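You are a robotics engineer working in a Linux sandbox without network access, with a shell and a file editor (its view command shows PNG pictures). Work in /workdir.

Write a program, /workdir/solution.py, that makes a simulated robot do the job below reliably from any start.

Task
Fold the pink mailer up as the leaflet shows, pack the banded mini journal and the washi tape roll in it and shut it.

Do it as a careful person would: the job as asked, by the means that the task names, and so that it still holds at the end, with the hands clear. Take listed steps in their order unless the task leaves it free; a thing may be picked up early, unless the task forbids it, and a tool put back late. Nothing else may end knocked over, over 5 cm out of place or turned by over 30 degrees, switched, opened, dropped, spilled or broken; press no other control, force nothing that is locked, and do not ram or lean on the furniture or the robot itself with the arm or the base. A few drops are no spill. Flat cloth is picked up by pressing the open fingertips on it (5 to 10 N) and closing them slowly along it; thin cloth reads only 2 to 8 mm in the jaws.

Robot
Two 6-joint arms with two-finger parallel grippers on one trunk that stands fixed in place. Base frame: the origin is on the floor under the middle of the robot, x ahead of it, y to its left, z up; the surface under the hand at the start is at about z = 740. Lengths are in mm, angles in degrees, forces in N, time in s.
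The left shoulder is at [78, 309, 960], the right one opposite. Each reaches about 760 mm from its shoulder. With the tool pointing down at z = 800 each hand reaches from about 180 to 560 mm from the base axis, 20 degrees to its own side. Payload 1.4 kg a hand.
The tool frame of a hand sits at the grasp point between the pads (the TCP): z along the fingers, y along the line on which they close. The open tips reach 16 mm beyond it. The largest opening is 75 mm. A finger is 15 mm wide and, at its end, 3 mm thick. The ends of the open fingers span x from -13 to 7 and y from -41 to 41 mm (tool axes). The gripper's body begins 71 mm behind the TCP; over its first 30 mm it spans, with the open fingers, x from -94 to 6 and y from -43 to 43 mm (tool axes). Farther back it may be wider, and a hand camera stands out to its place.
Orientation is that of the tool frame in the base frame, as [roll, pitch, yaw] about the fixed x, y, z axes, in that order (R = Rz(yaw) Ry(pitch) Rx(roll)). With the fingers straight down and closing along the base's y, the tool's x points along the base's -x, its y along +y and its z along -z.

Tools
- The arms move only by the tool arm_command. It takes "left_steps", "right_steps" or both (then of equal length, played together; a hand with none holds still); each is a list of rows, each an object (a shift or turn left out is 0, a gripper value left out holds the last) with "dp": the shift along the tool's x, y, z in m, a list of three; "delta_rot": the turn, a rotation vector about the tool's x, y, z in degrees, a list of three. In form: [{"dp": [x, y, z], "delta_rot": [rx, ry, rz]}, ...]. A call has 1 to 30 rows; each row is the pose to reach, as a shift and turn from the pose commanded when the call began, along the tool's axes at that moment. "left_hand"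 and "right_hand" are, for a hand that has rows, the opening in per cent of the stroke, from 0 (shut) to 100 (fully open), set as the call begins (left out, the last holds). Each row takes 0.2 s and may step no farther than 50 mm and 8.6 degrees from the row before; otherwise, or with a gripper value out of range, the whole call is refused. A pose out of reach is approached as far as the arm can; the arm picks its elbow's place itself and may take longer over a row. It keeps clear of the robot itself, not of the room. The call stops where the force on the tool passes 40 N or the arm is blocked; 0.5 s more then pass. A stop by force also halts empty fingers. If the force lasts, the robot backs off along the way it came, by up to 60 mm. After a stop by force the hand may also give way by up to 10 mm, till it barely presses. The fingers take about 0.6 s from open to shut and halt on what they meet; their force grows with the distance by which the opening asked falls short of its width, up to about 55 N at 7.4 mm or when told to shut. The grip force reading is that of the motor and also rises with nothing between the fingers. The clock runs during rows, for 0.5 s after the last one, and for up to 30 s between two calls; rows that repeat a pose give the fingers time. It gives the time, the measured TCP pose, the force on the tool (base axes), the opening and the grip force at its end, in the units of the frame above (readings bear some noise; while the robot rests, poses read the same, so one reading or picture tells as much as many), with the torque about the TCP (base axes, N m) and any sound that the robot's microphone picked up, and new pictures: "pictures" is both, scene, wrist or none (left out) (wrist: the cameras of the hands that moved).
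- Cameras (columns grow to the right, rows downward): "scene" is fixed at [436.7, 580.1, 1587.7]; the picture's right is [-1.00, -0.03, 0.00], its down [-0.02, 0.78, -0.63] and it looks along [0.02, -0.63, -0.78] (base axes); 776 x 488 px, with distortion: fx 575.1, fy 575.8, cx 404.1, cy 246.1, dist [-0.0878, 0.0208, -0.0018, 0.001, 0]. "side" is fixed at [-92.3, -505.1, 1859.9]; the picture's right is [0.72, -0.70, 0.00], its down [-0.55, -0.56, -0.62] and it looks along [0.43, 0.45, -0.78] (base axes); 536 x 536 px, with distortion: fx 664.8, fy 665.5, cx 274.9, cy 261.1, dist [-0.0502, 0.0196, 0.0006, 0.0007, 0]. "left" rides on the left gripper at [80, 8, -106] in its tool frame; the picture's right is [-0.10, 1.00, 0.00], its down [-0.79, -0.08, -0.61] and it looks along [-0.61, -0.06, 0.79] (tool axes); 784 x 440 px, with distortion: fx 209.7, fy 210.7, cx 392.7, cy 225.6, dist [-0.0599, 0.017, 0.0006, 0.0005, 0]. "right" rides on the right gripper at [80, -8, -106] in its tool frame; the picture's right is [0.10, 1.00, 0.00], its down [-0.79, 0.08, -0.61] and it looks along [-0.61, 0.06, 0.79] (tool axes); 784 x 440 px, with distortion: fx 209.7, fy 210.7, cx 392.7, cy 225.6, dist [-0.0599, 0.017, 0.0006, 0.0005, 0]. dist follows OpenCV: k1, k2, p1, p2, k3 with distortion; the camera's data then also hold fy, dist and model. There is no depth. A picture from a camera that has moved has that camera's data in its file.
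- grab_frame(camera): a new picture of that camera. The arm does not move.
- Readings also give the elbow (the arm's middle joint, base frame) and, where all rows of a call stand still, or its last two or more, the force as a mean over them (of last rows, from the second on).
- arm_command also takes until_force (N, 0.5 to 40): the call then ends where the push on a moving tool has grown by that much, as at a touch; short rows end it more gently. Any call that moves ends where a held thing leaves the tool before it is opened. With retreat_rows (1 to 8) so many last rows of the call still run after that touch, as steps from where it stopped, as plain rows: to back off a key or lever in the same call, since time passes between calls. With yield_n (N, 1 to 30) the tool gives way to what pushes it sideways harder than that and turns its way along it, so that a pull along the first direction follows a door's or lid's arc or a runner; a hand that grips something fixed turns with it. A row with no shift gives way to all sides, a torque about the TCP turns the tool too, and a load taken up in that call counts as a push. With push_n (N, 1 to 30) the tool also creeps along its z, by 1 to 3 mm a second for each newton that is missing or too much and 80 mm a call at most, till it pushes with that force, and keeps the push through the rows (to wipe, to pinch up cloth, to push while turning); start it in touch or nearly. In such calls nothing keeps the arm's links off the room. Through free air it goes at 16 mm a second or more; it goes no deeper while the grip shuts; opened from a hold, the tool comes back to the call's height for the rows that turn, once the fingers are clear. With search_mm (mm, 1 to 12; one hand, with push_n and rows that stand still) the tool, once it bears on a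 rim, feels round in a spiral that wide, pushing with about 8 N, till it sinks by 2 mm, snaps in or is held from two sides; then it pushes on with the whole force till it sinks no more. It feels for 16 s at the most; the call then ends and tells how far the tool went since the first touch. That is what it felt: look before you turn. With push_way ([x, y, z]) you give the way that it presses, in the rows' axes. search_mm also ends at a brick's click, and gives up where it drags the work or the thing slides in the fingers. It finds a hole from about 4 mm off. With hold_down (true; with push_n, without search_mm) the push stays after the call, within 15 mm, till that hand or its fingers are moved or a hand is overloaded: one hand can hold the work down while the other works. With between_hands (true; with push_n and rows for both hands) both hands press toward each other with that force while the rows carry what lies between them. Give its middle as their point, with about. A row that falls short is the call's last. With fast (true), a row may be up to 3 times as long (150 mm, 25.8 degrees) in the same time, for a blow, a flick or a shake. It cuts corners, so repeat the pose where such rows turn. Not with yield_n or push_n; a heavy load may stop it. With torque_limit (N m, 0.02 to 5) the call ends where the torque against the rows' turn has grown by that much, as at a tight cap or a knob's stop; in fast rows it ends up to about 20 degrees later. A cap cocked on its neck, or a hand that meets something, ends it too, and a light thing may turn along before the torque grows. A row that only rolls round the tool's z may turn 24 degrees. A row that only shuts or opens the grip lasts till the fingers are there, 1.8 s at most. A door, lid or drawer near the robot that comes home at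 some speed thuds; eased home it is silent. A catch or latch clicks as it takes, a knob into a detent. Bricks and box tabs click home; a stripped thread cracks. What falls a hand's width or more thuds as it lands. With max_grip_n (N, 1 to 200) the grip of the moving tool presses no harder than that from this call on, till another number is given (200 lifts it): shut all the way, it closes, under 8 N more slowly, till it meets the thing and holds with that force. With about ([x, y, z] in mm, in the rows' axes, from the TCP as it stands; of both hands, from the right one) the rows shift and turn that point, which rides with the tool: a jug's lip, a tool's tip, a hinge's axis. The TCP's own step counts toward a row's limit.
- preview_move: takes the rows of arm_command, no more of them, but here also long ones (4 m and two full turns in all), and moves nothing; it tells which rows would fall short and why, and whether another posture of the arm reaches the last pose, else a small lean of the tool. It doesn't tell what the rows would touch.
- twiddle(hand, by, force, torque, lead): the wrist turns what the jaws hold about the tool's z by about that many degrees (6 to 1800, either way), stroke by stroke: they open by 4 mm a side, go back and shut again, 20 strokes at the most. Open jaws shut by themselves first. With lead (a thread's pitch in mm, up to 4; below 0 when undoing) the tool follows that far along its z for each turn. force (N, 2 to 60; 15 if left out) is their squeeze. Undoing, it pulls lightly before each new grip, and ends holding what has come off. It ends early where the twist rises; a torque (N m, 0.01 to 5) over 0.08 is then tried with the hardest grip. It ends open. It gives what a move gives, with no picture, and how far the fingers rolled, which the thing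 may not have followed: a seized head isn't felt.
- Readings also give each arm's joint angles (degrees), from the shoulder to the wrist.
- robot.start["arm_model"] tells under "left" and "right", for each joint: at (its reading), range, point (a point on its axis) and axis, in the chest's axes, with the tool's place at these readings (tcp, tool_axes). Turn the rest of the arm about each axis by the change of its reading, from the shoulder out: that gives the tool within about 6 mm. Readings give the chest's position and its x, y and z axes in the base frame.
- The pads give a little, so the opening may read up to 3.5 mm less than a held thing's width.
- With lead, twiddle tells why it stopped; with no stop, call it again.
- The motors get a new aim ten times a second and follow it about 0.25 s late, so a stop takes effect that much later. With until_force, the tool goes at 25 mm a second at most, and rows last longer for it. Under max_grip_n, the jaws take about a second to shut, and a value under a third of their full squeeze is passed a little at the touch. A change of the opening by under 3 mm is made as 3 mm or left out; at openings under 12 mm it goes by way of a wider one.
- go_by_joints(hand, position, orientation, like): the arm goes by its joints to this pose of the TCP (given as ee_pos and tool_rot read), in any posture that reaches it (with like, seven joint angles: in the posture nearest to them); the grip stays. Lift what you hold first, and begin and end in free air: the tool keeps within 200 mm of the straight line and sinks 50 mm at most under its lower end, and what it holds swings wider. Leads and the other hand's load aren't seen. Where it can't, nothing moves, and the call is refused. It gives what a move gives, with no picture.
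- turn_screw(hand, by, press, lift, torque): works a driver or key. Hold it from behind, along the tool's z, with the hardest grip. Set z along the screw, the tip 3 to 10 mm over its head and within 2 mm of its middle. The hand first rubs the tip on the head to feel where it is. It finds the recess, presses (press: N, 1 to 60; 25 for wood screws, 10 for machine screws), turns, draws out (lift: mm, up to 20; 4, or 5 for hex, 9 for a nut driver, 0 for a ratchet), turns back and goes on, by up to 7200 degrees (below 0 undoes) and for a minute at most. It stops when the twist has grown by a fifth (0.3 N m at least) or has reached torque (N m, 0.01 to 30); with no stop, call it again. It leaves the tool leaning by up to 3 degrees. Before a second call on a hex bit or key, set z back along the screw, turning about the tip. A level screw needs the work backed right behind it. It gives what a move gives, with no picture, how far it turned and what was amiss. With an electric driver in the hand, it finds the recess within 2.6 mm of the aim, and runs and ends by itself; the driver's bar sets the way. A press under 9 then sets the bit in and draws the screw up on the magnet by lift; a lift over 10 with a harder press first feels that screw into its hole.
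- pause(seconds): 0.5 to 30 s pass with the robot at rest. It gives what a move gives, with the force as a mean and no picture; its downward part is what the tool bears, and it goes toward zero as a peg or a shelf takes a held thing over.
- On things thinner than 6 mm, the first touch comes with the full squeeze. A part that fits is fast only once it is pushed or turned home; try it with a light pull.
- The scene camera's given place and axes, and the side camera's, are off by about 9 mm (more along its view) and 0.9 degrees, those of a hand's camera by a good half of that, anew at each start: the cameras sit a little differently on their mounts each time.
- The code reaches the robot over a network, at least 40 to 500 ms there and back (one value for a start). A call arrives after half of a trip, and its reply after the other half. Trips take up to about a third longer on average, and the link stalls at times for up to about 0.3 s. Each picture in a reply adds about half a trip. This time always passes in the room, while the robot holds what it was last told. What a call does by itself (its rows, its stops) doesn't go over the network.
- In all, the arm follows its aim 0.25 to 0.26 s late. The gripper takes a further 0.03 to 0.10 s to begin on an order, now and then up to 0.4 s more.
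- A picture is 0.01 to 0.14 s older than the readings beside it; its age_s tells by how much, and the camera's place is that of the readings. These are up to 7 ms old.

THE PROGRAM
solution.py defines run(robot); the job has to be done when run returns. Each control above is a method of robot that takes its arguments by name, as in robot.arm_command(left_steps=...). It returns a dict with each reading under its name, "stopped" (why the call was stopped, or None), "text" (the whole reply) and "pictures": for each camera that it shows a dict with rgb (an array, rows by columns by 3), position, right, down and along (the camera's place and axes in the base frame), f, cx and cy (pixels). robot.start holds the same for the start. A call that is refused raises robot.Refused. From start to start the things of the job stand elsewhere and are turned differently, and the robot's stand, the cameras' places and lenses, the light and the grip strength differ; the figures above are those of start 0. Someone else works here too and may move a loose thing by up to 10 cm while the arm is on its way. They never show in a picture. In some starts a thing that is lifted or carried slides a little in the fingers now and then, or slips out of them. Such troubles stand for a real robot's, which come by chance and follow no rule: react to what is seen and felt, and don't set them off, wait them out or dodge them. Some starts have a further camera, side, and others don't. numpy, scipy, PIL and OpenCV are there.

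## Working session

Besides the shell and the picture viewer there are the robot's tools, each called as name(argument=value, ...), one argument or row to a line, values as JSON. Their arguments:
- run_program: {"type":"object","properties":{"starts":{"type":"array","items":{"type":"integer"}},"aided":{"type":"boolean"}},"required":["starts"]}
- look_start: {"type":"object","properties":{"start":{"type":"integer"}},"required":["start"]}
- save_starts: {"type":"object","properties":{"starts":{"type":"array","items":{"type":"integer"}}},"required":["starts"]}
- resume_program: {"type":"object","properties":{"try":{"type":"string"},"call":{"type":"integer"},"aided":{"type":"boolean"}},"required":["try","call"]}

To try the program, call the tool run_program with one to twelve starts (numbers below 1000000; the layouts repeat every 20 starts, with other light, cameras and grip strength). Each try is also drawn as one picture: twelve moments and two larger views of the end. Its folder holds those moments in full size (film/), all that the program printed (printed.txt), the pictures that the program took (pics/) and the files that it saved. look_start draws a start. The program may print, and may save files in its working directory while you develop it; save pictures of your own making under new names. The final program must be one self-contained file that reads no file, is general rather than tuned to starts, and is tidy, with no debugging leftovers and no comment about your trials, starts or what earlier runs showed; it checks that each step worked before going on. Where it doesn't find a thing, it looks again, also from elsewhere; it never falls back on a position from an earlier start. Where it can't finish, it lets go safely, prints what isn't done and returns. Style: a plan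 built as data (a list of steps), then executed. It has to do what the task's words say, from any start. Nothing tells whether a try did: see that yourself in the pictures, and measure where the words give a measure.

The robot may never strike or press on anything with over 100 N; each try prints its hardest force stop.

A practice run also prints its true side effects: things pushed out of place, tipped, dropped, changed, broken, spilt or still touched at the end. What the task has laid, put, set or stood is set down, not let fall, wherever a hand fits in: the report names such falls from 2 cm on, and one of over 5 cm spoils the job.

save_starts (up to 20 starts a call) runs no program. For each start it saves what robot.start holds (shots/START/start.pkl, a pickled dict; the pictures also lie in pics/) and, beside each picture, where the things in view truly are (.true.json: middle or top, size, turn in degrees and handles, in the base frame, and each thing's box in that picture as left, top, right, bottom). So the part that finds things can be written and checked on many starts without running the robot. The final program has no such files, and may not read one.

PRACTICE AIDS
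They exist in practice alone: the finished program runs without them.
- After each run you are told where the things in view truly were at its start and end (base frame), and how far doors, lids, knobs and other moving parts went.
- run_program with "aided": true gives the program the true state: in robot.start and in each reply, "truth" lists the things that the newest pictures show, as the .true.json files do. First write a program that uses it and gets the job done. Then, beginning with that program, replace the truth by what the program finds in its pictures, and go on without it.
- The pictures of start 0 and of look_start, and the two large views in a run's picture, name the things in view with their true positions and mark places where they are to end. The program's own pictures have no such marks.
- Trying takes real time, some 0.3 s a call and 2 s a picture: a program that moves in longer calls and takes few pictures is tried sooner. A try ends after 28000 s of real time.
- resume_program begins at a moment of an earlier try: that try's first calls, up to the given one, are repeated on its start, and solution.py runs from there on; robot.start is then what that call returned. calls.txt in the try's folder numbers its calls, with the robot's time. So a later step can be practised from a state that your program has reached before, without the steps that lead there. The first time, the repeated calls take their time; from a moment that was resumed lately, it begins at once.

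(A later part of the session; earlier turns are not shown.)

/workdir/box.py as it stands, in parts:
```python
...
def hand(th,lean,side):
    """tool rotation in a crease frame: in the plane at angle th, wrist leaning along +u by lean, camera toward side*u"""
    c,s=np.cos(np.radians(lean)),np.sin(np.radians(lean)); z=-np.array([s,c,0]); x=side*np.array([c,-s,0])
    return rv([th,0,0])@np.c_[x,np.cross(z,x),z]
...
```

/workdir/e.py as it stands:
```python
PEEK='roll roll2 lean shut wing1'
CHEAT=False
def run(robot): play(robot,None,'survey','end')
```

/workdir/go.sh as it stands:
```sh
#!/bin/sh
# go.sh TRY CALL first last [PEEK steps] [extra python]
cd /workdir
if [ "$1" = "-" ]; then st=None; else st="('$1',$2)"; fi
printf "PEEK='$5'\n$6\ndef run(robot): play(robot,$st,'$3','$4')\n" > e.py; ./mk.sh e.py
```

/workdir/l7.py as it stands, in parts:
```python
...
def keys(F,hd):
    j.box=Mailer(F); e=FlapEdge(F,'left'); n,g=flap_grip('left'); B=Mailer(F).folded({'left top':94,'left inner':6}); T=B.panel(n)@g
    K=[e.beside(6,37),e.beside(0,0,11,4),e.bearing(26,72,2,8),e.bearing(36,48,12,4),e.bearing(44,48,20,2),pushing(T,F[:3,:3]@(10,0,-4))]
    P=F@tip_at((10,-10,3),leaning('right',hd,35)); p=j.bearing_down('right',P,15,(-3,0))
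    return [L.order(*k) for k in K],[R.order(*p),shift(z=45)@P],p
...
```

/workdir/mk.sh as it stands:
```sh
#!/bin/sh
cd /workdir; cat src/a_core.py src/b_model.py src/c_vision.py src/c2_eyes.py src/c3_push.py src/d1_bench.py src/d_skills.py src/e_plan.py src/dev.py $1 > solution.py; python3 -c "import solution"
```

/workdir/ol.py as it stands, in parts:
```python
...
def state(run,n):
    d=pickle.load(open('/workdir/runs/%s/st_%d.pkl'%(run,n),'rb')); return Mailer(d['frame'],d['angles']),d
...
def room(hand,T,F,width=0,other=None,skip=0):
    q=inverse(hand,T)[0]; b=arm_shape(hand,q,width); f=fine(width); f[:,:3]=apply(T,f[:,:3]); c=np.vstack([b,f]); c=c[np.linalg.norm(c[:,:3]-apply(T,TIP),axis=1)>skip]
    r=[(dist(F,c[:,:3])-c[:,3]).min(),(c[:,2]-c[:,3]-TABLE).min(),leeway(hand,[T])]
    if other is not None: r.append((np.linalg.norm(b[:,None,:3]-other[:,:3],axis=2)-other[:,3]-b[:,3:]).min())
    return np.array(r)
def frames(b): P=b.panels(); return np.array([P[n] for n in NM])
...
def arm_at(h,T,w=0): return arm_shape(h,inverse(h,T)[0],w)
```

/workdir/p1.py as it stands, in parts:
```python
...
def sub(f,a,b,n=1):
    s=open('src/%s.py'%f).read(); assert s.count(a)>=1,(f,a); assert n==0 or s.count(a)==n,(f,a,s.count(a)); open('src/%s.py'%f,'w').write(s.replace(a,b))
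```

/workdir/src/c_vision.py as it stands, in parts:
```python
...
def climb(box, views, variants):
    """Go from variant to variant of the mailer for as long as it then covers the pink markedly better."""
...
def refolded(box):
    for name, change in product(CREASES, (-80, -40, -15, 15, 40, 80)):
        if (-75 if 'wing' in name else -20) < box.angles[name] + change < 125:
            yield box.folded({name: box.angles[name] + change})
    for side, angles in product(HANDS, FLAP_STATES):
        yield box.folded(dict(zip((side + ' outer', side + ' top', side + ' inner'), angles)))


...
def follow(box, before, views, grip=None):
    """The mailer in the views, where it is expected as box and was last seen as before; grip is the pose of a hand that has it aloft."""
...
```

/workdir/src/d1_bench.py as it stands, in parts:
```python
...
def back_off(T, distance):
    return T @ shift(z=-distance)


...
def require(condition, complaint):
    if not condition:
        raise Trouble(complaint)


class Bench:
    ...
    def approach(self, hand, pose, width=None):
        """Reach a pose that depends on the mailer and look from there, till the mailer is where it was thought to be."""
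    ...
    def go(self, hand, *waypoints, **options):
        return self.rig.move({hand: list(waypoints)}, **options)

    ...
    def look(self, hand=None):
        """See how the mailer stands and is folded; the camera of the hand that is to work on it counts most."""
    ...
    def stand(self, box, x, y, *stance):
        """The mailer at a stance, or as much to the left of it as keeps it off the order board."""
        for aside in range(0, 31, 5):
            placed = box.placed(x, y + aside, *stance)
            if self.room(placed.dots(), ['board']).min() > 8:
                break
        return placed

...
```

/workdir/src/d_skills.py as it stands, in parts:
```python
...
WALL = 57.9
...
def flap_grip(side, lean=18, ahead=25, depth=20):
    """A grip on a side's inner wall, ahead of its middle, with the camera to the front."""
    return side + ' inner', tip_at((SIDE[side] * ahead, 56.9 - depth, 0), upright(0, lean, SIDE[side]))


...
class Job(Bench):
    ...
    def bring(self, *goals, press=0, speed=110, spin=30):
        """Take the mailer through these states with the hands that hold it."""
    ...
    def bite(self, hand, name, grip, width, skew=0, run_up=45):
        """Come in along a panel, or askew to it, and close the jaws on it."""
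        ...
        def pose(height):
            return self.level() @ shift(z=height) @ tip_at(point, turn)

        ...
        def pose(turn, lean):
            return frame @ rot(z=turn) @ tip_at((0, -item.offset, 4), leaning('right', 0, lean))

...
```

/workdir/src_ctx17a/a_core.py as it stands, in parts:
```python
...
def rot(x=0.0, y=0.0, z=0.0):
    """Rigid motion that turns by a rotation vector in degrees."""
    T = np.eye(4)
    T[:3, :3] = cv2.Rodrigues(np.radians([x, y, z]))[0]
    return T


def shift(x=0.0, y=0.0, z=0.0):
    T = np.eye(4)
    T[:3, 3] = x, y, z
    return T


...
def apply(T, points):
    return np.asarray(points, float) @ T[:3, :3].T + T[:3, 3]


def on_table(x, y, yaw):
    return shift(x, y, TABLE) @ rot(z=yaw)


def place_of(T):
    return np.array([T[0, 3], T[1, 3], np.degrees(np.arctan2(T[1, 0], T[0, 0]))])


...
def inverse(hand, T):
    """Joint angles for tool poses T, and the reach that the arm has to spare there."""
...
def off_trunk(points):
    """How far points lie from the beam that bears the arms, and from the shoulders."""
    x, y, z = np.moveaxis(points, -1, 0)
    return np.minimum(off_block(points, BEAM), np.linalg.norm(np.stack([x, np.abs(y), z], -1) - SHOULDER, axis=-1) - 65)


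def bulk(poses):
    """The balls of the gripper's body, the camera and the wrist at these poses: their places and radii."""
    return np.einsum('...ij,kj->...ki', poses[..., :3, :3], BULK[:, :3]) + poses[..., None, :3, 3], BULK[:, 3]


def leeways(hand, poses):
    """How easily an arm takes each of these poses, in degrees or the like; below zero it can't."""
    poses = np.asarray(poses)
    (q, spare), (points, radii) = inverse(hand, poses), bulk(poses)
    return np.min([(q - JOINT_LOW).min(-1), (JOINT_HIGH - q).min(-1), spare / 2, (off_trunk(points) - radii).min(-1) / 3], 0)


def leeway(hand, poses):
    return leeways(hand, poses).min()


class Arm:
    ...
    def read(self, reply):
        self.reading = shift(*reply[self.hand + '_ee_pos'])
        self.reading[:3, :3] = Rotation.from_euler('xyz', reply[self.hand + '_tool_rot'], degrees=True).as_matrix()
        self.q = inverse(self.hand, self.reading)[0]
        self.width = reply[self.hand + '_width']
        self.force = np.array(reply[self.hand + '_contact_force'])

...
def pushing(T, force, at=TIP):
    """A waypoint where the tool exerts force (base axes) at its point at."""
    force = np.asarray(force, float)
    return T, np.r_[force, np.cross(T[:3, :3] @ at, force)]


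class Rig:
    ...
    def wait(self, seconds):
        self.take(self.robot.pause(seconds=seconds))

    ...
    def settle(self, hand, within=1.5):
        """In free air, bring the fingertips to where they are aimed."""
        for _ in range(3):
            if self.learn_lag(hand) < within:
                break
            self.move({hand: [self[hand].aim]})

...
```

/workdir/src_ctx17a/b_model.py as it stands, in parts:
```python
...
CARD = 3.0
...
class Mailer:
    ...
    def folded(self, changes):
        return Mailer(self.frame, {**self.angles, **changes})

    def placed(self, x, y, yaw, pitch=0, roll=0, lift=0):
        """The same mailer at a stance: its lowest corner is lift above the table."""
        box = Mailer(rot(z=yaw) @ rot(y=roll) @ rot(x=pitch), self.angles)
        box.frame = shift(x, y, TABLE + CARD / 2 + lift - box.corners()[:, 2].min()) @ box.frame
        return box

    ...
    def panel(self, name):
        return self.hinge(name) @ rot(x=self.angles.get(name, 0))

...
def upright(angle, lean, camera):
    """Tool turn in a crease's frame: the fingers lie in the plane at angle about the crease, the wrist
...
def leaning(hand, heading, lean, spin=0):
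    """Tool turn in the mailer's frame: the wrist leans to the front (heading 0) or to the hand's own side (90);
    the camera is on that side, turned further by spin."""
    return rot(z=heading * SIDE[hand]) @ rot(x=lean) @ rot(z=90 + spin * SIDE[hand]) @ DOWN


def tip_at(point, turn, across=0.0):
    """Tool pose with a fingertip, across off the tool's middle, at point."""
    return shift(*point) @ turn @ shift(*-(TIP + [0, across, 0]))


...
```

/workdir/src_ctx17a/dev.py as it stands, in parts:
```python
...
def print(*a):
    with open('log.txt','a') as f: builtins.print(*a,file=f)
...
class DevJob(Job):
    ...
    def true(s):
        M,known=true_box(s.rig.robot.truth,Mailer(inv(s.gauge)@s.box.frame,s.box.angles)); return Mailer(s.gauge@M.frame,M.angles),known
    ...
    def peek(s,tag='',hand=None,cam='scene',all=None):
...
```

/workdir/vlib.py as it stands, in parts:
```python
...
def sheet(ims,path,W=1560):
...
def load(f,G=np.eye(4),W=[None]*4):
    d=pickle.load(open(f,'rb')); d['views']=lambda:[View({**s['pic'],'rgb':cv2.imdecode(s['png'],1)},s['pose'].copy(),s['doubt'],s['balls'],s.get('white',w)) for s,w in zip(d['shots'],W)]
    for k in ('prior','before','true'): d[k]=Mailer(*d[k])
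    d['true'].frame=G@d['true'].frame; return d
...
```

```bash
cd /workdir; sed -n 300,420p src/c_vision.py; cat src/c2_eyes.py; python3 - <<'E'
import glob,re
for d in sorted(glob.glob('/workdir/runs/12[0-6]_start*')):
    L=open(d+'/log.txt').read().split('\n'); o=[]
    for i,l in enumerate(L):
        if 'left the tool' in l:
            nxt=[x for x in L[i:] if x.startswith('MARK')]
            o.append(' '.join(nxt[0].split()[2:4]).split(' t=')[0] if nxt else '?')
    if o: print(d.split('/')[-1],o)
E
```

```text
def find(box, views):
    """The mailer, folded as it is, wherever it stands on the table."""
    dots = Mailer(np.eye(4), box.angles).dots()[::9]
    dots[:, 2] = np.round(dots[:, 2] / 30) * 30
    return box.placed(*scan(views, pinkness, [(1, dots)], (350, 130), 300, 8, range(-180, 180, 5))[1])


def frames_of(box):
    frames = box.panels()
    return np.array([frames[name] for name in NAMES])


def fit(box, views, doubt, reaches=(16, 8, 4, 3)):
    """Move the mailer, its creases and the cameras onto the edges in the pictures.
    doubt is how far the mailer's six freedoms and its creases may be off. Gives the mailer and the covariance."""
    count = len(doubt)
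    prior = inv(block_diag(np.diag(np.square(doubt)), *[view.doubt for view in views]))
    x, given, starts = np.zeros(len(prior)), box, [view.pose for view in views]
    for reach in reaches:
        seen = []
        for view in views:
            index, points, pixels, normals, outline = view.edges(box)
            offsets, clear = view.match(pixels, normals, outline, reach)
            frames = frames_of(box)[RIM_PANEL[index]]
            local = np.einsum('nji,nj->ni', frames[:, :3, :3], points - frames[:, :3, 3])
            seen.append((RIM_PANEL[index], local, pixels + offsets[:, None] * normals, normals, clear * np.where(outline, 1, 0.35)))
        for scale in np.array([0.6, 0.35, 0.2]) * reach + 0.3:
            frames, A, b = frames_of(box), prior.copy(), -prior @ x
            for k, (view, (panel, local, found, normals, weight)) in enumerate(zip(views, seen)):
                points = np.einsum('nij,nj->ni', frames[panel, :3, :3], local) + frames[panel, :3, 3]
                pixels = view.project(points)
                miss = np.sum((found - pixels) * normals, 1)
                pull = np.sum((view.project(points + 0.1 * np.eye(3)[:, None]) - pixels) * normals, 2).T * 10
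                J = np.zeros((len(miss), len(x)))
                J[:, :6] = np.c_[pull, np.radians(np.cross(points - box.frame[:3, 3], pull))]
                levers = np.cross(points[:, None] - frames[1:, :3, 3], pull[:, None])
                J[:, 6:count] = np.radians(np.sum(levers * frames[1:, :3, 0], 2)) * CARRIED[panel]
                J[:, count + 6 * k:][:, :6] = -np.c_[pull, np.radians(np.cross(points - view.pose[:3, 3], pull))]
                weight = weight / (1 + (miss / scale) ** 2) ** 2 / max(2.0, reach / 2) ** 2
                A += J.T @ (J * weight[:, None])
                b += J.T @ (weight * miss)
            x = x + np.linalg.solve(A, b)
            box = Mailer(nudged(given.frame, x[:6]), {name: given.angles[name] + d for name, d in zip(CREASES, x[6:])})
            for view, start, step in zip(views, starts, x[count:].reshape(-1, 6)):
                view.pose = nudged(start, step)
    return box, inv(A)


def support(box, views):
    """The share of the mailer's outline that the views bear out."""
    expected, seen = sum(view.support(box) for view in views)
    return seen / max(expected, 30)


def coverage(box, views):
    """A function that tells how well variants of the mailer cover the pink in the views, in square mm."""
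    sizes = [np.linalg.norm(box.dots() - view.pose[:3, 3], axis=1).min() / view.picture['f'] for view in views]

    def covered(variant):
        corners = variant.corners()
        return sum(view.overlap(corners) * size ** 2 for view, size in zip(views, sizes))
    return covered


def climb(box, views, variants):
    """Go from variant to variant of the mailer for as long as it then covers the pink markedly better."""
    covered = coverage(box, views)
    for _ in range(20):
        other = max(variants(box), key=covered)
        if covered(other) < covered(box) + MARKED:
            break
        box = other
    return box


MARKED = 500
FLAP_STATES = [(0, 0, 0), (0, 50, 10), (25, 45, 10), (50, 50, 10), (52, 55, 63), (75, 70, 70), (90, 93, 86)]


def refolded(box):
    for name, change in product(CREASES, (-80, -40, -15, 15, 40, 80)):
        if (-75 if 'wing' in name else -20) < box.angles[name] + change < 125:
            yield box.folded({name: box.angles[name] + change})
    for side, angles in product(HANDS, FLAP_STATES):
        yield box.folded(dict(zip((side + ' outer', side + ' top', side + ' inner'), angles)))


def displaced(box):
    for step, size in product(np.diag([1, 1, 0.5]), (-40, -12, 12, 40)):
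        yield box.placed(*place_of(box.frame) + size * step)


def locked(box):
    """The creases that rolled side walls keep from moving."""
    sides = [side for side in HANDS if box.angles[side + ' top'] + box.angles[side + ' inner'] > 170 and box.angles[side + ' outer'] > 85]
    return [name for name in CREASES if name.split()[0] in sides and 'wing' not in name]


def follow(box, before, views, grip=None):
    """The mailer in the views, where it is expected as box and was last seen as before; grip is the pose of a hand that has it aloft."""
    starts = [view.pose for view in views]

    def fitted(guess, *others):
        for view, start in zip(views, starts):
            view.pose = start
        creases = np.array([min(14, 5 + max(abs(guess.angles[name] - other.angles[name]) for other in others) / 3) for name in CREASES])
        creases[np.isin(CREASES, locked(guess))] = 0.1
        return fit(guess, views, np.r_[(8, 8, 2, 0.7, 0.7, 3) if grip is None else (8, 8, 8, 5, 5, 5), creases])[0]

    def slipped(box):
        for angle in (-15, -5, 5, 15):
            yield Mailer(grip @ rot(y=angle) @ inv(grip) @ box.frame, box.angles)

    box = climb(box.placed(*place_of(box.frame)), views, displaced) if grip is None else climb(box, views, slipped)
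    found = fitted(box, before)
    if grip is None and support(found, views) < 0.5:
        found = max(found, fitted(climb(find(box, views), views, displaced), before), key=coverage(box, views))
    other = climb(found, views, refolded)
    return found if other is found else fitted(other, before, found)


# ---------------------------------------------------------------- the cameras

ARM_DOUBT = np.array([12, 6, 6, 0.7, 1, 0.7, 1, 1, 1, 3, 1.5, 2.5, 4, 4, 6, 0.5, 0.5, 0.5])
TRUNK = np.array([(x, y, 860, 50) for x in (0, 60, 125) for y in range(-360, 361, 45)] + [(0, 0, z, 45) for z in range(900, 1500, 50)])


def spread(distance, angle):
    return np.diag(np.square([distance] * 3 + [angle] * 3))


class Eyes:
    """Takes pictures, and learns from pictures of the flat mailer where the cameras and the arms truly are."""

    def __init__(self, rig):
        self.rig = rig
        self.given = {name: given_pose(picture) for name, picture in rig.reply['pictures'].items()}
        for hand in HANDS:
            self.given[hand] = inv(rig[hand].reading) @ self.given[hand]
        self.reset()

    def reset(self):
        self.fixed = {name: pose for name, pose in self.given.items() if name not in HANDS}
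        self.sightings, self.whites, self.calibrated = [], {}, False

    def doubt(self, name, trusted):
        if not self.calibrated:
            return spread(10, 3) if name in HANDS else spread(8, 0.7)
        return spread(0.6, 0.2) if name == trusted else spread(2, 0.4) if name in HANDS else spread(1.5, 0.08)

    def robot_balls(self):
        balls = [TRUNK]
        for hand, arm in self.rig.arms.items():
            q = inverse(hand, arm.pose)[0]
            base, _, elbow = forward(hand, q)[1][:3]
            balls += [arm_shape(hand, q, arm.width), np.c_[np.linspace(base, elbow, 8), [48] * 8]]
        return np.vstack(balls)

    def place(self, name, q, push=np.zeros(6)):
        return self.rig[name].place(q, push) @ self.rig[name].mount @ self.given[name]

    def view(self, name, trusted=None, picture=None):
        picture = picture or self.rig.robot.grab_frame(camera=name)['pictures'][name]
        pose = self.place(name, self.rig[name].q, self.rig[name].push) if name in HANDS else self.fixed[name]
        balls = self.robot_balls()
        balls = balls[np.linalg.norm(balls[:, :3] - pose[:3, 3], axis=1) > balls[:, 3] + 25]
        white = np.median(self.whites[name], 0) if self.calibrated else None
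        view = View(picture, pose, self.doubt(name, trusted), balls + (0, 0, 0, 6), white)
        if not self.calibrated:
            self.whites.setdefault(name, []).append(view.white)
        return view

    def views(self, names=None, trusted=None):
        return [self.view(name, trusted) for name in names or self.given]

    def sight(self, name, view, box):
        """Note where a camera is, seen from the flat mailer. False if its picture doesn't show that well."""
        _, doubt = fit(box, [view], flat_doubt(1e-3, 1e-3), (20, 12, 8, 4, 3))
        expected, seen = view.support(box)
        if seen < max(60, 0.75 * expected):
            return False
        weights = np.linalg.cholesky(inv(doubt[-6:, -6:] + spread(0.4, 0.1))).T
        self.sightings.append((name, self.rig[name].q if name in HANDS else None, inv(box.frame) @ view.pose, weights))
        return True

    def calibrate(self, box):
        """Explain all sightings by the errors of the arms and the place of the mailer, which is given back."""
        def misses(x):
            for k, hand in enumerate(HANDS):
                self.rig[hand].calibrate(x[3 + 18 * k:][:18] * ARM_DOUBT)
            frame, rows = on_table(*x[:3]), [x[3:]]
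            for name, q, pose, weights in self.sightings:
                if name in HANDS:
                    rows.append(weights @ gap(self.place(name, q), frame @ pose))
                else:
                    rows.append(gap(self.given[name], frame @ pose) / np.repeat([8, 0.7], 3))
            return np.concatenate(rows)

        x = np.concatenate([place_of(box.frame)] + [self.rig[hand].errors / ARM_DOUBT for hand in HANDS])
        miss, step, trust = misses(x), 0, 1
        J = np.array([misses(x + 0.01 * way) - miss for way in np.eye(len(x))]).T * 100
        for _ in range(10):
            step = -np.linalg.solve(J.T * trust @ J, J.T * trust @ miss)
            trust = 1 / np.hypot(1, (miss + J @ step) / 2)
        x = x + step
        self.miss = misses(x)[36:]  #dev
        misses(x)
        self.fixed.update({name: on_table(*x[:3]) @ pose for name, _, pose, _ in self.sightings if name not in HANDS})
        for arm in self.rig.arms.values():
            arm.aim = arm.pose
        return Mailer(on_table(*x[:3]))
120_start21 ['roll', 'roll2']
120_start24 ['roll', 'roll2']
120_start25 ['roll', 'roll2', 'shut']
120_start29 ['roll2', 'TROUBLE pack1']
120_start30 ['roll', 'roll2', 'shut']
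120_start31 ['regrouped']
124_start21 ['roll']
124_start24 ['roll', 'TROUBLE roll2', 'TROUBLE shut', 'TROUBLE shut', 'TROUBLE shut', 'TROUBLE shut', 'TROUBLE shut']
124_start26 ['shut', 'shut', 'shut', 'shut']
124_start27 ['roll']
124_start33 ['roll2']
124_start34 ['roll', 'TROUBLE roll2']
124_start35 ['roll', 'TROUBLE roll2', 'TROUBLE pack2']
126_start36 ['roll', 'roll2', 'roll2', 'shut']
126_start38 ['roll', 'roll2', 'shut']
126_start39 ['roll']
126_start41 ['roll']
126_start43 ['roll2', 'roll2']
126_start46 ['TROUBLE shut']
```

```bash
cd /workdir; cat x1.py | head -30; cat ol.py | cut -c1-260; ls runs/126_start37 | grep -v st_ | head -50 | tr '\n' ' '
```

```text
from vlib import *
ims=[]
for a in sys.argv[1:]:
    run,n,cams=a.split(':'); d=load(*[x for x in looks(run) if n in x[0][-9:]][0]); V=d['views']()
    b=d['true']; b,_=fit(b,V,np.r_[3,3,2,1,1,1,[3]*16],(8,4,3))
    for v in [V[int(c)] for c in cams]:
        k=1 if v.picture['f']>300 else .6
        im,uv=draw(v,b,2); vt=cv2.resize(np.uint8(v.votes*127+128),(im.shape[1],im.shape[0]))[...,None].repeat(3,2); ims+=[cv2.resize(crop(x,uv),None,fx=q,fy=q,interpolation=cv2.INTER_AREA) for x,q in ((im,k*.8),(vt,k*.4))]
sheet(ims,'v/m.png')
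import pickle,time,itertools
for _f in ('a_core','b_model','c_vision','c2_eyes','c3_push','d1_bench','d_skills'): exec(open('/workdir/src/%s.py'%_f).read())
np.set_printoptions(precision=1, suppress=True, linewidth=200)
def state(run,n):
    d=pickle.load(open('/workdir/runs/%s/st_%d.pkl'%(run,n),'rb')); return Mailer(d['frame'],d['angles']),d
NM=list(PANELS); DT=[]
for n in NM:
    m=np.ones((420,400),np.uint8); cv2.fillPoly(m,[np.round(CORNERS[n][:,:2]+200).astype(np.int32)],0); DT.append(cv2.distanceTransform(m,cv2.DIST_L2,5))
DT=np.array(DT)
def dist(F,P):
    L=np.einsum('kji,knj->kni',F[:,:3,:3],P[None]-F[:,None,:3,3]); c=np.clip(np.round(L[...,:2]+200),0,399).astype(int)
    return np.hypot(DT[np.arange(len(F))[:,None],c[...,1],c[...,0]],L[...,2]).min(0)-1.5
def fine(width):
    b=[]
    for z in np.arange(14,-34,-3.):
        back=np.interp(-z,[-14,-7,0,11,22,33],[-2,-11,-20,-35,-50,-98]); r=np.interp(-z,[-14,-7,0,11,22,33],[3,4,5,8,12,15])/2
        for x in np.linspace(back+r,7-r,2+int((7-back)/5)): b+=[(x,s*(width/2+r),z-r+2,r) for s in (-1,1)]
    return np.array(b)
def room(hand,T,F,width=0,other=None,skip=0):
    q=inverse(hand,T)[0]; b=arm_shape(hand,q,width); f=fine(width); f[:,:3]=apply(T,f[:,:3]); c=np.vstack([b,f]); c=c[np.linalg.norm(c[:,:3]-apply(T,TIP),axis=1)>skip]
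    r=[(dist(F,c[:,:3])-c[:,3]).min(),(c[:,2]-c[:,3]-TABLE).min(),leeway(hand,[T])]
    if other is not None: r.append((np.linalg.norm(b[:,None,:3]-other[:,:3],axis=2)-other[:,3]-b[:,3:]).min())
    return np.array(r)
def frames(b): P=b.panels(); return np.array([P[n] for n in NM])
def search(hand,cases,other=None,width=0,H=range(-30,181,15),L=range(0,81,10),S=range(-180,180,20),top=4,wts=(1,1,0.7,0.3),skip=0):
    trees=[frames(b) for b,_ in cases]; out=[]
    for h,l,s in itertools.product(H,L,S):
        Ts=[tip_at(p,rot(z=place_of(b.frame)[2])@leaning(hand,h,l,s)) for b,p in cases]
        if leeway(hand,Ts)<2: continue
        r=np.min([room(hand,T,t,width,other,skip) for T,t in zip(Ts,trees)],0); out.append(((r*wts[:len(r)]).min(),(h,l,s),r))
    out.sort(key=lambda x:-x[0])
    for o in out[:top]: print('  %.1f'%o[0],o[1],o[2])
def margins(hand,T,F,width=0,other=None,skip=14,push=None):
    q,sp=inverse(hand,T); b=arm_shape(hand,q,width); f=fine(width); f[:,:3]=apply(T,f[:,:3]); c=np.vstack([b,f]); c=c[np.linalg.norm(c[:,:3]-apply(T,TIP),axis=1)>skip]
    far=np.linalg.norm(c[:,:3]-apply(T,TIP),axis=1); need=np.clip((far-10)/60,0.15,1)
    r=[((dist(F,c[:,:3])-c[:,3])/need).min(),((c[:,2]-c[:,3]-TABLE)/need).min(),min((q-JOINT_LOW).min(),(JOINT_HIGH-q).min())*1.2,sp/2,(off_block(b[:,:3],BEAM)-b[:,3]).min()*0.7]
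    r.append(99 if other is None else (np.linalg.norm(b[:,None,:3]-other[:,:3],axis=2)-other[:,3]-b[:,3:]).min()*0.4)
    return np.array(r)
def optimise(f,starts,step,n=250,cap=14,seed=0):
    rng=np.random.default_rng(seed); out=[]
    def sc(x): r=f(x); return -np.log(np.exp(-np.minimum(r,cap+10)/3).sum())*3,r
    for x in starts:
        x=np.array(x,float); v,r=sc(x)
        for k in range(n):
            y=x+rng.normal(size=len(x))*step*(rng.random(len(x))<0.45)*(1-0.75*k/n); w,q=sc(y)
            if w>v: x,v,r=y,w,q
        out.append((v,x,r))
    for v,x,r in sorted(out,key=lambda o:-o[0]): print('  %.1f'%v,x.round().astype(int),r.reshape(-1,6).min(0) if r.size%6==0 else r)
def arm_at(h,T,w=0): return arm_shape(h,inverse(h,T)[0],w)
calls.txt film film.png log.txt look_0073.pkl look_0081.pkl look_0087.pkl look_0098.pkl look_0104.pkl look_0116.pkl look_0122.pkl look_0130.pkl look_0143.pkl look_0162.pkl look_0168.pkl look_0174.pkl look_0179.pkl look_0191.pkl look_0196.pkl look_0200.pkl look_0209.pkl look_0215.pkl look_0220.pkl look_0226.pkl look_0231.pkl look_0237.pkl look_0242.pkl look_0248.pkl pics printed.txt solution.py 
```

```bash
cd /workdir; cat vlib.py | cut -c1-240; python3 x1.py 126_start37:0191:012
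```

```text
import pickle,json,glob,time,sys
for _f in ('a_core','b_model','c_vision','c2_eyes'): exec(open('/workdir/src/%s.py'%_f).read())
np.set_printoptions(precision=2, suppress=True, linewidth=200)
def draw(view,box,scale=2,reach=4):
    im=cv2.resize(view.picture['rgb'][...,::-1].copy(),None,fx=scale,fy=scale,interpolation=cv2.INTER_CUBIC)
    i,P,uv,n,o=view.edges(box); off,cl=view.match(uv,n,o,reach)
    for p,a,b,c in zip(uv,o,off,cl):
        good=c>0.3 and abs(b)<1.5
        cv2.circle(im,tuple(np.round((p+.5)*scale-.5).astype(int).tolist()),2 if scale>1 else 1,((0,200,0) if a else (255,160,0)) if good else ((0,0,255) if a else (0,220,255)),-1)
    return im,uv
def crop(im,uv,scale=2,m=25):
    if not len(uv): return im[:50,:50]
    lo=np.maximum(uv.min(0)-m,0)*scale; hi=(uv.max(0)+m)*scale; return im[int(lo[1]):int(hi[1]),int(lo[0]):int(hi[0])]
def sheet(ims,path,W=1560):
    rows=[[]]
    for im in ims:
        if sum(i.shape[1] for i in rows[-1])+im.shape[1]>W and rows[-1]: rows.append([])
        rows[-1].append(im)
    out=[]
    for r in rows:
        H=max(i.shape[0] for i in r); x=np.hstack([np.pad(i,((0,H-i.shape[0]),(0,4),(0,0))) for i in r])[:,:W]; out.append(np.pad(x,((0,4),(0,W-x.shape[1]),(0,0))))
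    cv2.imwrite(path,np.vstack(out))
def load(f,G=np.eye(4),W=[None]*4):
    d=pickle.load(open(f,'rb')); d['views']=lambda:[View({**s['pic'],'rgb':cv2.imdecode(s['png'],1)},s['pose'].copy(),s['doubt'],s['balls'],s.get('white',w)) for s,w in zip(d['shots'],W)]
    for k in ('prior','before','true'): d[k]=Mailer(*d[k])
    d['true'].frame=G@d['true'].frame; return d
def short(n): return ''.join(w[0] for w in n.split()) if ' ' in n else n
def looks(run):
    fs=sorted(glob.glob('/workdir/runs/%s/look_*.pkl'%run)); G=np.eye(4)
    if run.startswith('116') or run.startswith('115'):
        d=load(fs[0]); G=d['prior'].frame@inv(on_table(*place_of(d['true'].frame)))
    W=np.median([[v.white for v in load(f)['views']()] for f in fs[:3]],0)
    return [(f,G,W) for f in fs]
def err(d,box):
    e={k:np.linalg.norm(d['true'].corners_of(k)-box.corners_of(k),axis=1).max() for k in d['known']+['floor']}; k=max(e,key=e.get); return e[k],k
def adiff(d,box,least=4): return ' '.join('%s=%.0f(%.0f)'%(short(n),d['true'].angles[n],box.angles[n]) for n in d['known'] if abs(d['true'].angles[n]-box.angles[n])>least)
```

View /workdir/v/m.png

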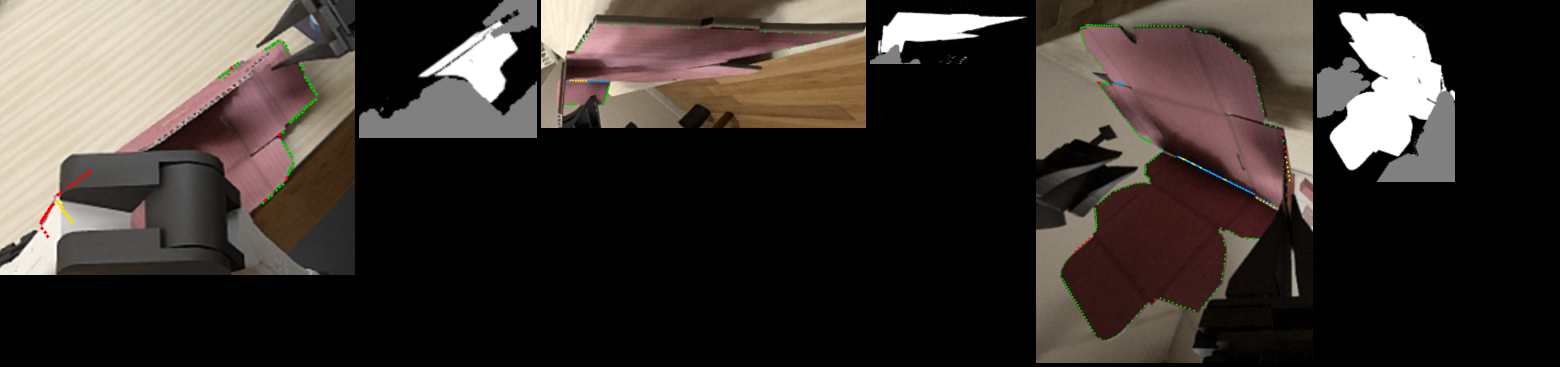

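```bash
cd /workdir; cat > x10.py <<'E'
from vlib import *
ims=[]
for a in sys.argv[1:]:
    run,n,cams=a.split(':'); d=load('/workdir/runs/%s/look_%04d.pkl'%(run,int(n))); V=d['views']()
    for c in cams:
        v=V[int(c)]; im=v.picture['rgb'][...,::-1].copy(); m=cv2.resize(np.uint8(v.votes==0),(im.shape[1],im.shape[0]),interpolation=cv2.INTER_NEAREST)
        cv2.drawContours(im,[c for c in cv2.findContours(m,cv2.RETR_LIST,cv2.CHAIN_APPROX_NONE)[0] if len(c)>60],-1,(0,255,0),1); ims.append(im)
sheet(ims,'v/m.png')
E
ls runs/126_start38/look_* | sed 's/.*look_//' | tr '\n' ' ' | cut -c1-300; python3 x10.py 126_start37:191:0 126_start37:168:0 126_start46:732:0 126_start46:727:0
```

```text
0072.pkl 0080.pkl 0086.pkl 0095.pkl 0107.pkl 0126.pkl 0132.pkl 0138.pkl 0143.pkl 0154.pkl 0159.pkl 0164.pkl 0178.pkl 0184.pkl 0189.pkl 0198.pkl 0216.pkl 0223.pkl 0229.pkl 0235.pkl 0244.pkl 0249.pkl 0261.pkl 0267.pkl 0272.pkl 0284.pkl 0292.pkl 0297.pkl 0304.pkl 0320.pkl 0325.pkl 0341.pkl 0346.pkl 035
```

View /workdir/v/m.png

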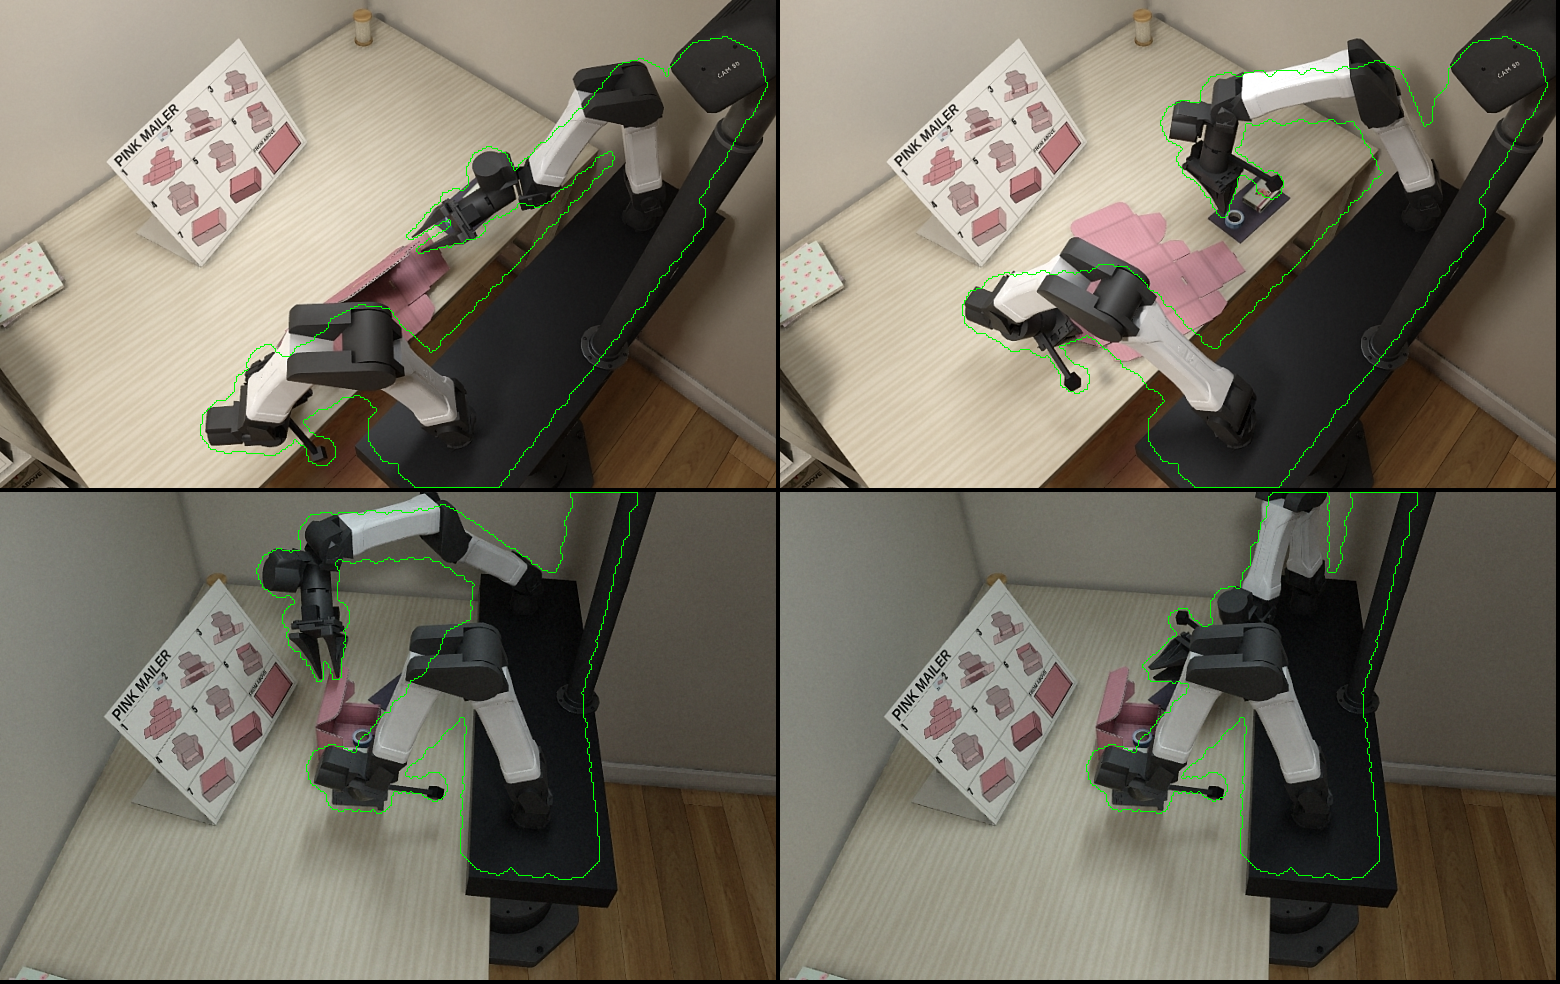

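```bash
cd /workdir; cp -r src src_ctx18a; cat p1.py | head -12; cat > q1.py <<'E'
from p1 import sub
sub('a_core','''    forearm = [np.r_[pivots[3] + (pivots[2] - pivots[3]) * k, 40] for k in np.linspace(0, 1, 6)]
''','''    span = pivots[3] - pivots[2]
    knee = pivots[2] + 0.27 * span + 0.18 * np.cross(span, axes[2])
    forearm = np.c_[np.vstack([np.linspace(pivots[3], knee, 5), (knee + pivots[2]) / 2]), [38, 38, 38, 40, 46, 48]]
''')
sub('c_vision','''def follow(box, before, views, grip=None):
    """The mailer in the views, where it is expected as box and was last seen as before; grip is the pose of a hand that has it aloft."""
''','''def follow(box, before, views, grip=None, held=()):
    """The mailer in the views, where it is expected as box and was last seen as before.
    grip is the pose of a hand that has it aloft, and held are the panels that are in a hand."""
''')
sub('c_vision','''    box = climb(box.placed(''','''    def sprung(box):
        return (other for other in refolded(box) if all(np.allclose(other.panel(name), box.panel(name)) for name in held))

    box = climb(box.placed(''')
sub('c_vision','climb(found, views, refolded)','climb(found, views, sprung)')
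sub('d1_bench','follow(self.box, self.seen, views, next(aloft, None))','follow(self.box, self.seen, views, next(aloft, None), [name for name, _ in self.grips.values()])')
E
python3 q1.py; cat > q2.py <<'E'
from ol import *
b,d=state('126_start37',215)
b=b.folded({'left top':46,'left inner':12})
name,g=flap_grip('left')
for pl in [(399,217,-64),(375,205,-90),(360,200,-90),(360,190,-98),(378,222,-80),(360,220,-98)]:
    T=b.placed(*pl).panel(name)@g; print(pl,leeways('left',[T,back_off(T,45)]))
# journal grasp
fr=on_table(213,-68,86)@shift(z=4)
for turn in (0,180):
  for off in (23,15):
    print(turn,off,[np.round(leeways('right',[shift(z=z)@fr@rot(z=turn)@tip_at((0,-off,4),leaning('right',0,l)) for z in (0,45)])) for l in (36,29,22,15,8,0)])
for turn in (0,180):
    T=shift(z=45)@fr@rot(z=turn)@tip_at((0,-23,4),leaning('right',0,15)); q,sp=inverse('right',T); p,r=bulk(T); print(q,sp,(off_trunk(p)-r).min(),T[:3,3])
E
python3 q2.py
```

```text
import re
def sub(f,a,b,n=1):
    s=open('src/%s.py'%f).read(); assert s.count(a)>=1,(f,a); assert n==0 or s.count(a)==n,(f,a,s.count(a)); open('src/%s.py'%f,'w').write(s.replace(a,b))
(399, 217, -64) [-6.5 -5.2]
(375, 205, -90) [17.  18.5]
(360, 200, -90) [11.8 14.2]
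(360, 190, -98) [22.8 24.5]
(378, 222, -80) [5.4 8.5]
(360, 220, -98) [28.1 31.9]
0 23 [array([-21., -21.]), array([-16., -16.]), array([-11., -11.]), array([-6., -6.]), array([-9., -2.]), array([-14.,  -5.])]
0 15 [array([-20., -20.]), array([-15., -15.]), array([-10., -10.]), array([-7., -5.]), array([-11.,  -2.]), array([-16.,  -5.])]
180 23 [array([-18., -20.]), array([-18., -14.]), array([-21.,  -9.]), array([-19.,  -4.]), array([-15.,   0.]), array([-11.,   4.])]
180 15 [array([-18., -20.]), array([-18., -14.]), array([-21.,  -9.]), array([-19.,  -4.]), array([-15.,   0.]), array([-11.,   4.])]
[  53.    17.9  124.    46.4   77.5 -123.9] 220.92065178515003 3.5491797929929163 [233.3 -69.4 810.3]
[ 60.5  10.5 133.8  29.2 103.5  63.7] 258.0358761442838 -12.012643840364035 [192.7 -66.6 810.3]
```

```bash
cd /workdir; cat > q2.py <<'E'
from ol import *
import json,glob
rows=[]
for s in range(20):
    for f in glob.glob('shots/%d/pics/*.true.json'%s):
        t=json.load(open(f)); t=t.get('things',t) if isinstance(t,dict) else t
        j=[x for x in t if 'journal' in x['name']]
        if j: rows.append((s,j[0])); break
print(rows[0][1].keys())
def best(x,y,yaw,skews):
    fr=on_table(x,y,yaw)@shift(z=4); o=[]
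    for turn,sk,l in product((0,180),skews,(29,22,15)):
        T=fr@rot(z=turn)@tip_at((0,-23,4),rot(z=sk)@leaning('right',0,l)); v=leeway('right',[T,shift(z=45)@T]); o.append((min(12,v)+l/10-abs(sk)/3,round(v),turn,sk,l))
    return max(o)[1:]
for s,j in rows:
    x,y=j['centre'][:2]; yaw=j.get('yaw',j.get('turn')); print(s,round(x),round(y),round(yaw),best(x,y,yaw,[0]),best(x,y,yaw,[0,-7,7,-14,14]))
for x in (220,260,300,400,500,600):
    print(x,[min(best(x,y,yaw,[0,-7,7,-14,14])[0] for yaw in range(0,180,10)) for y in (-350,-250,-150,-70,0)])
E
python3 q2.py
```

```text
dict_keys(['name', 'centre', 'size', 'yaw', 'tilt', 'foot_top_z', 'box'])
0 508 -229 -5 (34, 0, 0, 29) (34, 0, 0, 29)
1 391 -109 63 (20, 180, 0, 29) (20, 180, 0, 29)
2 221 -142 58 (0, 0, 0, 22) (3, 0, -7, 29)
3 346 -327 100 (8, 180, 0, 15) (8, 180, 0, 15)
4 354 -211 8 (24, 0, 0, 29) (24, 0, 0, 29)
5 369 -140 -81 (15, 0, 0, 15) (15, 0, 0, 15)
6 289 -144 150 (10, 180, 0, 15) (11, 180, 7, 29)
7 488 -197 176 (38, 180, 0, 29) (38, 180, 0, 29)
8 370 -188 176 (42, 180, 0, 29) (42, 180, 0, 29)
9 383 -154 143 (32, 180, 0, 29) (32, 180, 0, 29)
10 519 -88 65 (42, 180, 0, 29) (42, 180, 0, 29)
11 411 -214 -72 (24, 0, 0, 29) (24, 0, 0, 29)
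12 343 -159 146 (21, 180, 0, 29) (21, 180, 0, 29)
13 378 -201 -91 (14, 0, 0, 22) (14, 0, 0, 22)
14 505 -134 132 (66, 180, 0, 29) (66, 180, 0, 29)
15 347 -95 -21 (33, 0, 0, 29) (33, 0, 0, 29)
16 411 -140 -138 (37, 0, 0, 29) (37, 0, 0, 29)
17 385 -198 -177 (32, 180, 0, 29) (32, 180, 0, 29)
18 419 -138 116 (29, 180, 0, 29) (29, 180, 0, 29)
19 219 -68 83 (-4, 0, 0, 15) (1, 0, -14, 22)
220 [-18, -18, -18, -18, -18]
260 [-16, -16, -16, -16, -16]
300 [-8, -8, -8, -8, -8]
400 [17, 17, 17, 17, 17]
500 [22, 22, 20, 13, 7]
600 [3, 3, -6, -20, -37]
```

```bash
cd /workdir; cat > q2.py <<'E'
from ol import *
b,d=state('126_start46',786)
b=b.placed(405,92,-88)
other=arm_at('left',b.frame@tip_at((-86,-5,WALL+CARD),leaning('left',54,48,-59)))
def ev(h,l,s,x=25):
    out=[]
    for lid,flap in ((56,50),(40,46),(20,42),(0,40),(-30,36)):
        m=b.folded({'lid':lid,'flap':flap}); P=m.panel('flap')
        p=apply(P,(x,40,np.interp(lid,(0,56),(3,14))))
        T=tip_at(p,rot(z=-88)@leaning('right',h,l,s))
        out.append(room('right',T,frames(m),0,other,10))
    return np.array(out)
res=[]
for h,l,s in product(range(0,91,15),(40,50,60),(-110,-90,-70,70,90,110)):
    r=ev(h,l,s); res.append((min(r[:,2].min(),r[:,3].min()/2,3*r[:,0].min()+12),h,l,s,r))
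for v,h,l,s,r in sorted(res,key=lambda o:-o[0])[:8]: print(round(v,1),h,l,s,r[:,0],r[:,2],r[:,3].min())
E
python3 q2.py
```

```text
1.1 0 40 90 [-3.6 -3.  -3.3 -3.3  0.8] [14.5 24.5 38.6 25.8  8.8] 51.74838912248738
1.0 15 40 70 [-3.6 -3.7 -3.5 -3.5  0.2] [18.7 26.6 41.6 40.  21.2] 66.47875794558145
0.9 60 50 70 [-3.7 -3.6 -3.1 -3.6  2.4] [10.4 17.9 34.  38.2 33.6] 121.26151066805966
0.9 0 40 70 [-3.7 -3.7 -3.5 -3.4 -2.4] [14.6 23.8 35.5 22.1  4.4] 50.011333973749146
0.8 15 40 90 [-3.7 -3.  -3.1 -3.   3.6] [12.9 18.8 34.2 45.7 27.4] 62.198797059367266
0.7 45 50 70 [-3.8 -3.5 -3.6 -2.7  3.6] [ 9.6 17.2 33.4 49.7 46.7] 99.81769934502972
0.7 15 40 -70 [-3.6 -3.8 -3.7 -3.4 -3.2] [ 8.4 17.1 20.4 24.5 29.8] 112.82513757573253
0.6 30 50 90 [-3.8 -3.8 -2.4 -1.2  5.2] [ 3.8 11.  26.  42.6 39.7] 82.69656081917628
```

```bash
cd /workdir; cat > q1.py <<'E'
from p1 import sub
sub('d_skills','''    def bend_tuck(self, hand, goal=122):''','''    def open_lid(self, hand):
        """Get a fingertip under the tuck flap of a half shut lid, and lead the lid back till it stays upright."""
        def finger(lid, along=38, off=0, force=0):
            P = self.box.folded({'lid': lid}).panel('flap')
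            turn = rot(z=place_of(self.box.frame)[2]) @ leaning(hand, 42, 48, 80)
            return pushing(tip_at(apply(P, (20, along, np.interp(lid, (0, 55), (2, 14)) + off)), turn), P[:3, 2] * -force)

        rest = self.box.angles['lid']
        self.approach(hand, lambda: finger(self.box.angles['lid'], 85, 6)[0], 0)
        self.rig.settle(hand)
        self.go(hand, finger(rest, 50, 6), finger(rest - 4), speed=40)
        for lid in np.linspace(rest, -36, 6)[1:]:
            self.go(hand, finger(lid + 7, force=1.5), finger(lid, force=1.5), speed=60)
            self.peek('open %d' % lid, hand, all=['lid', 'flap'])  #dev
        self.rig.wait(15)
        self.go(hand, finger(-10, 38, 10), finger(5, 55, 25), finger(5, 80, 35), speed=60)
        self.box = self.box.folded({'lid': 5})
        self.look(hand)
        require(self.box.angles['lid'] < 18, 'the lid does not stay open')

    def bend_tuck(self, hand, goal=122):''')
sub('d_skills','''        self.bite(hand, name, grip, 40, 18, 32)
        for angle, force in ((25, 4), (50, 3.5), (78, 2.5)):
            self.box = self.box.folded({name: angle})
''','''        if self.box.angles['lid'] > 18:
            self.open_lid(hand)
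        self.bite(hand, name, grip, 40, min(18, 70 - self.box.angles[name]), 32)
        for angle, force in ((25, 4), (50, 3.5), (78, 2.5)):
            self.box = self.box.folded({name: max(angle, self.box.angles[name])})
''')
sub('d_skills','''        arm, rest = self.rig[hand], self.box.angles

''','''        if self.box.angles['lid'] > 18:
            self.bend_tuck(hand)
            self.look()
        arm, rest = self.rig[hand], self.box.angles

''')
sub('d_skills','''        def pose(turn, lean):
            return frame @ rot(z=turn) @ tip_at((0, -item.offset, 4), leaning('right', 0, lean))
''','''        def pose(turn, lean, skew):
            return frame @ rot(z=turn) @ tip_at((0, -item.offset, 4), leaning('right', skew, lean))
''')
sub('d_skills','''            return min(12, leeway('right', poses), room) + way[1] / 10 - abs(q[0, 5]) / 100

        return pose(*max(product(item.turns, (29, 22, 15)), key=ease))''','''            return min(12, leeway('right', poses), room) + way[1] / 10 - abs(way[2]) / 2 - abs(q[0, 5]) / 100

        return pose(*max(product(item.turns, (29, 22, 15), item.skews), key=ease))''')
sub('d_skills','''# An item's faces and width; the turns at which it is gripped, how far behind its middle and how hard; its place across the floor;
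# and the colour that it shows there, over at least so many square mm.
Item = namedtuple('Item', 'faces width turns offset squeeze place colour area')
ITEMS = {'tape': Item(['tape'], 42, range(0, 360, 15), 5, 10, 32, sky_blue, 70),
         'journal': Item(['cover', 'back cover'], 53, (0, 180), 23, 35, -26, plain, 1600)}''','''# An item's faces and width; the turns at which it is gripped, how far askew, how far behind its middle and how hard;
# its place across the floor; and the colour that it shows there, over at least so many square mm.
Item = namedtuple('Item', 'faces width turns skews offset squeeze place colour area')
ITEMS = {'tape': Item(['tape'], 42, range(0, 360, 15), [0], 5, 10, 32, sky_blue, 70),
         'journal': Item(['cover', 'back cover'], 53, (0, 180), range(-18, 19, 6), 23, 35, -26, plain, 1600)}''')
sub('d_skills','''            with suppress(Trouble):
                self.bring(self.stand(self.box, *place_of(self.box.frame)), speed=60)
''','''            place = place_of(self.box.frame) if self.pins or self.grips['left'][0] != 'left inner' else (368, 205, -93)
            with suppress(Trouble):
                self.bring(self.stand(self.box, *place), speed=60)
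''')
E
python3 q1.py; ./go.sh 126_start46 786 bend end "bend shut press" "CHEAT=False"
```

```text
(no output)
```

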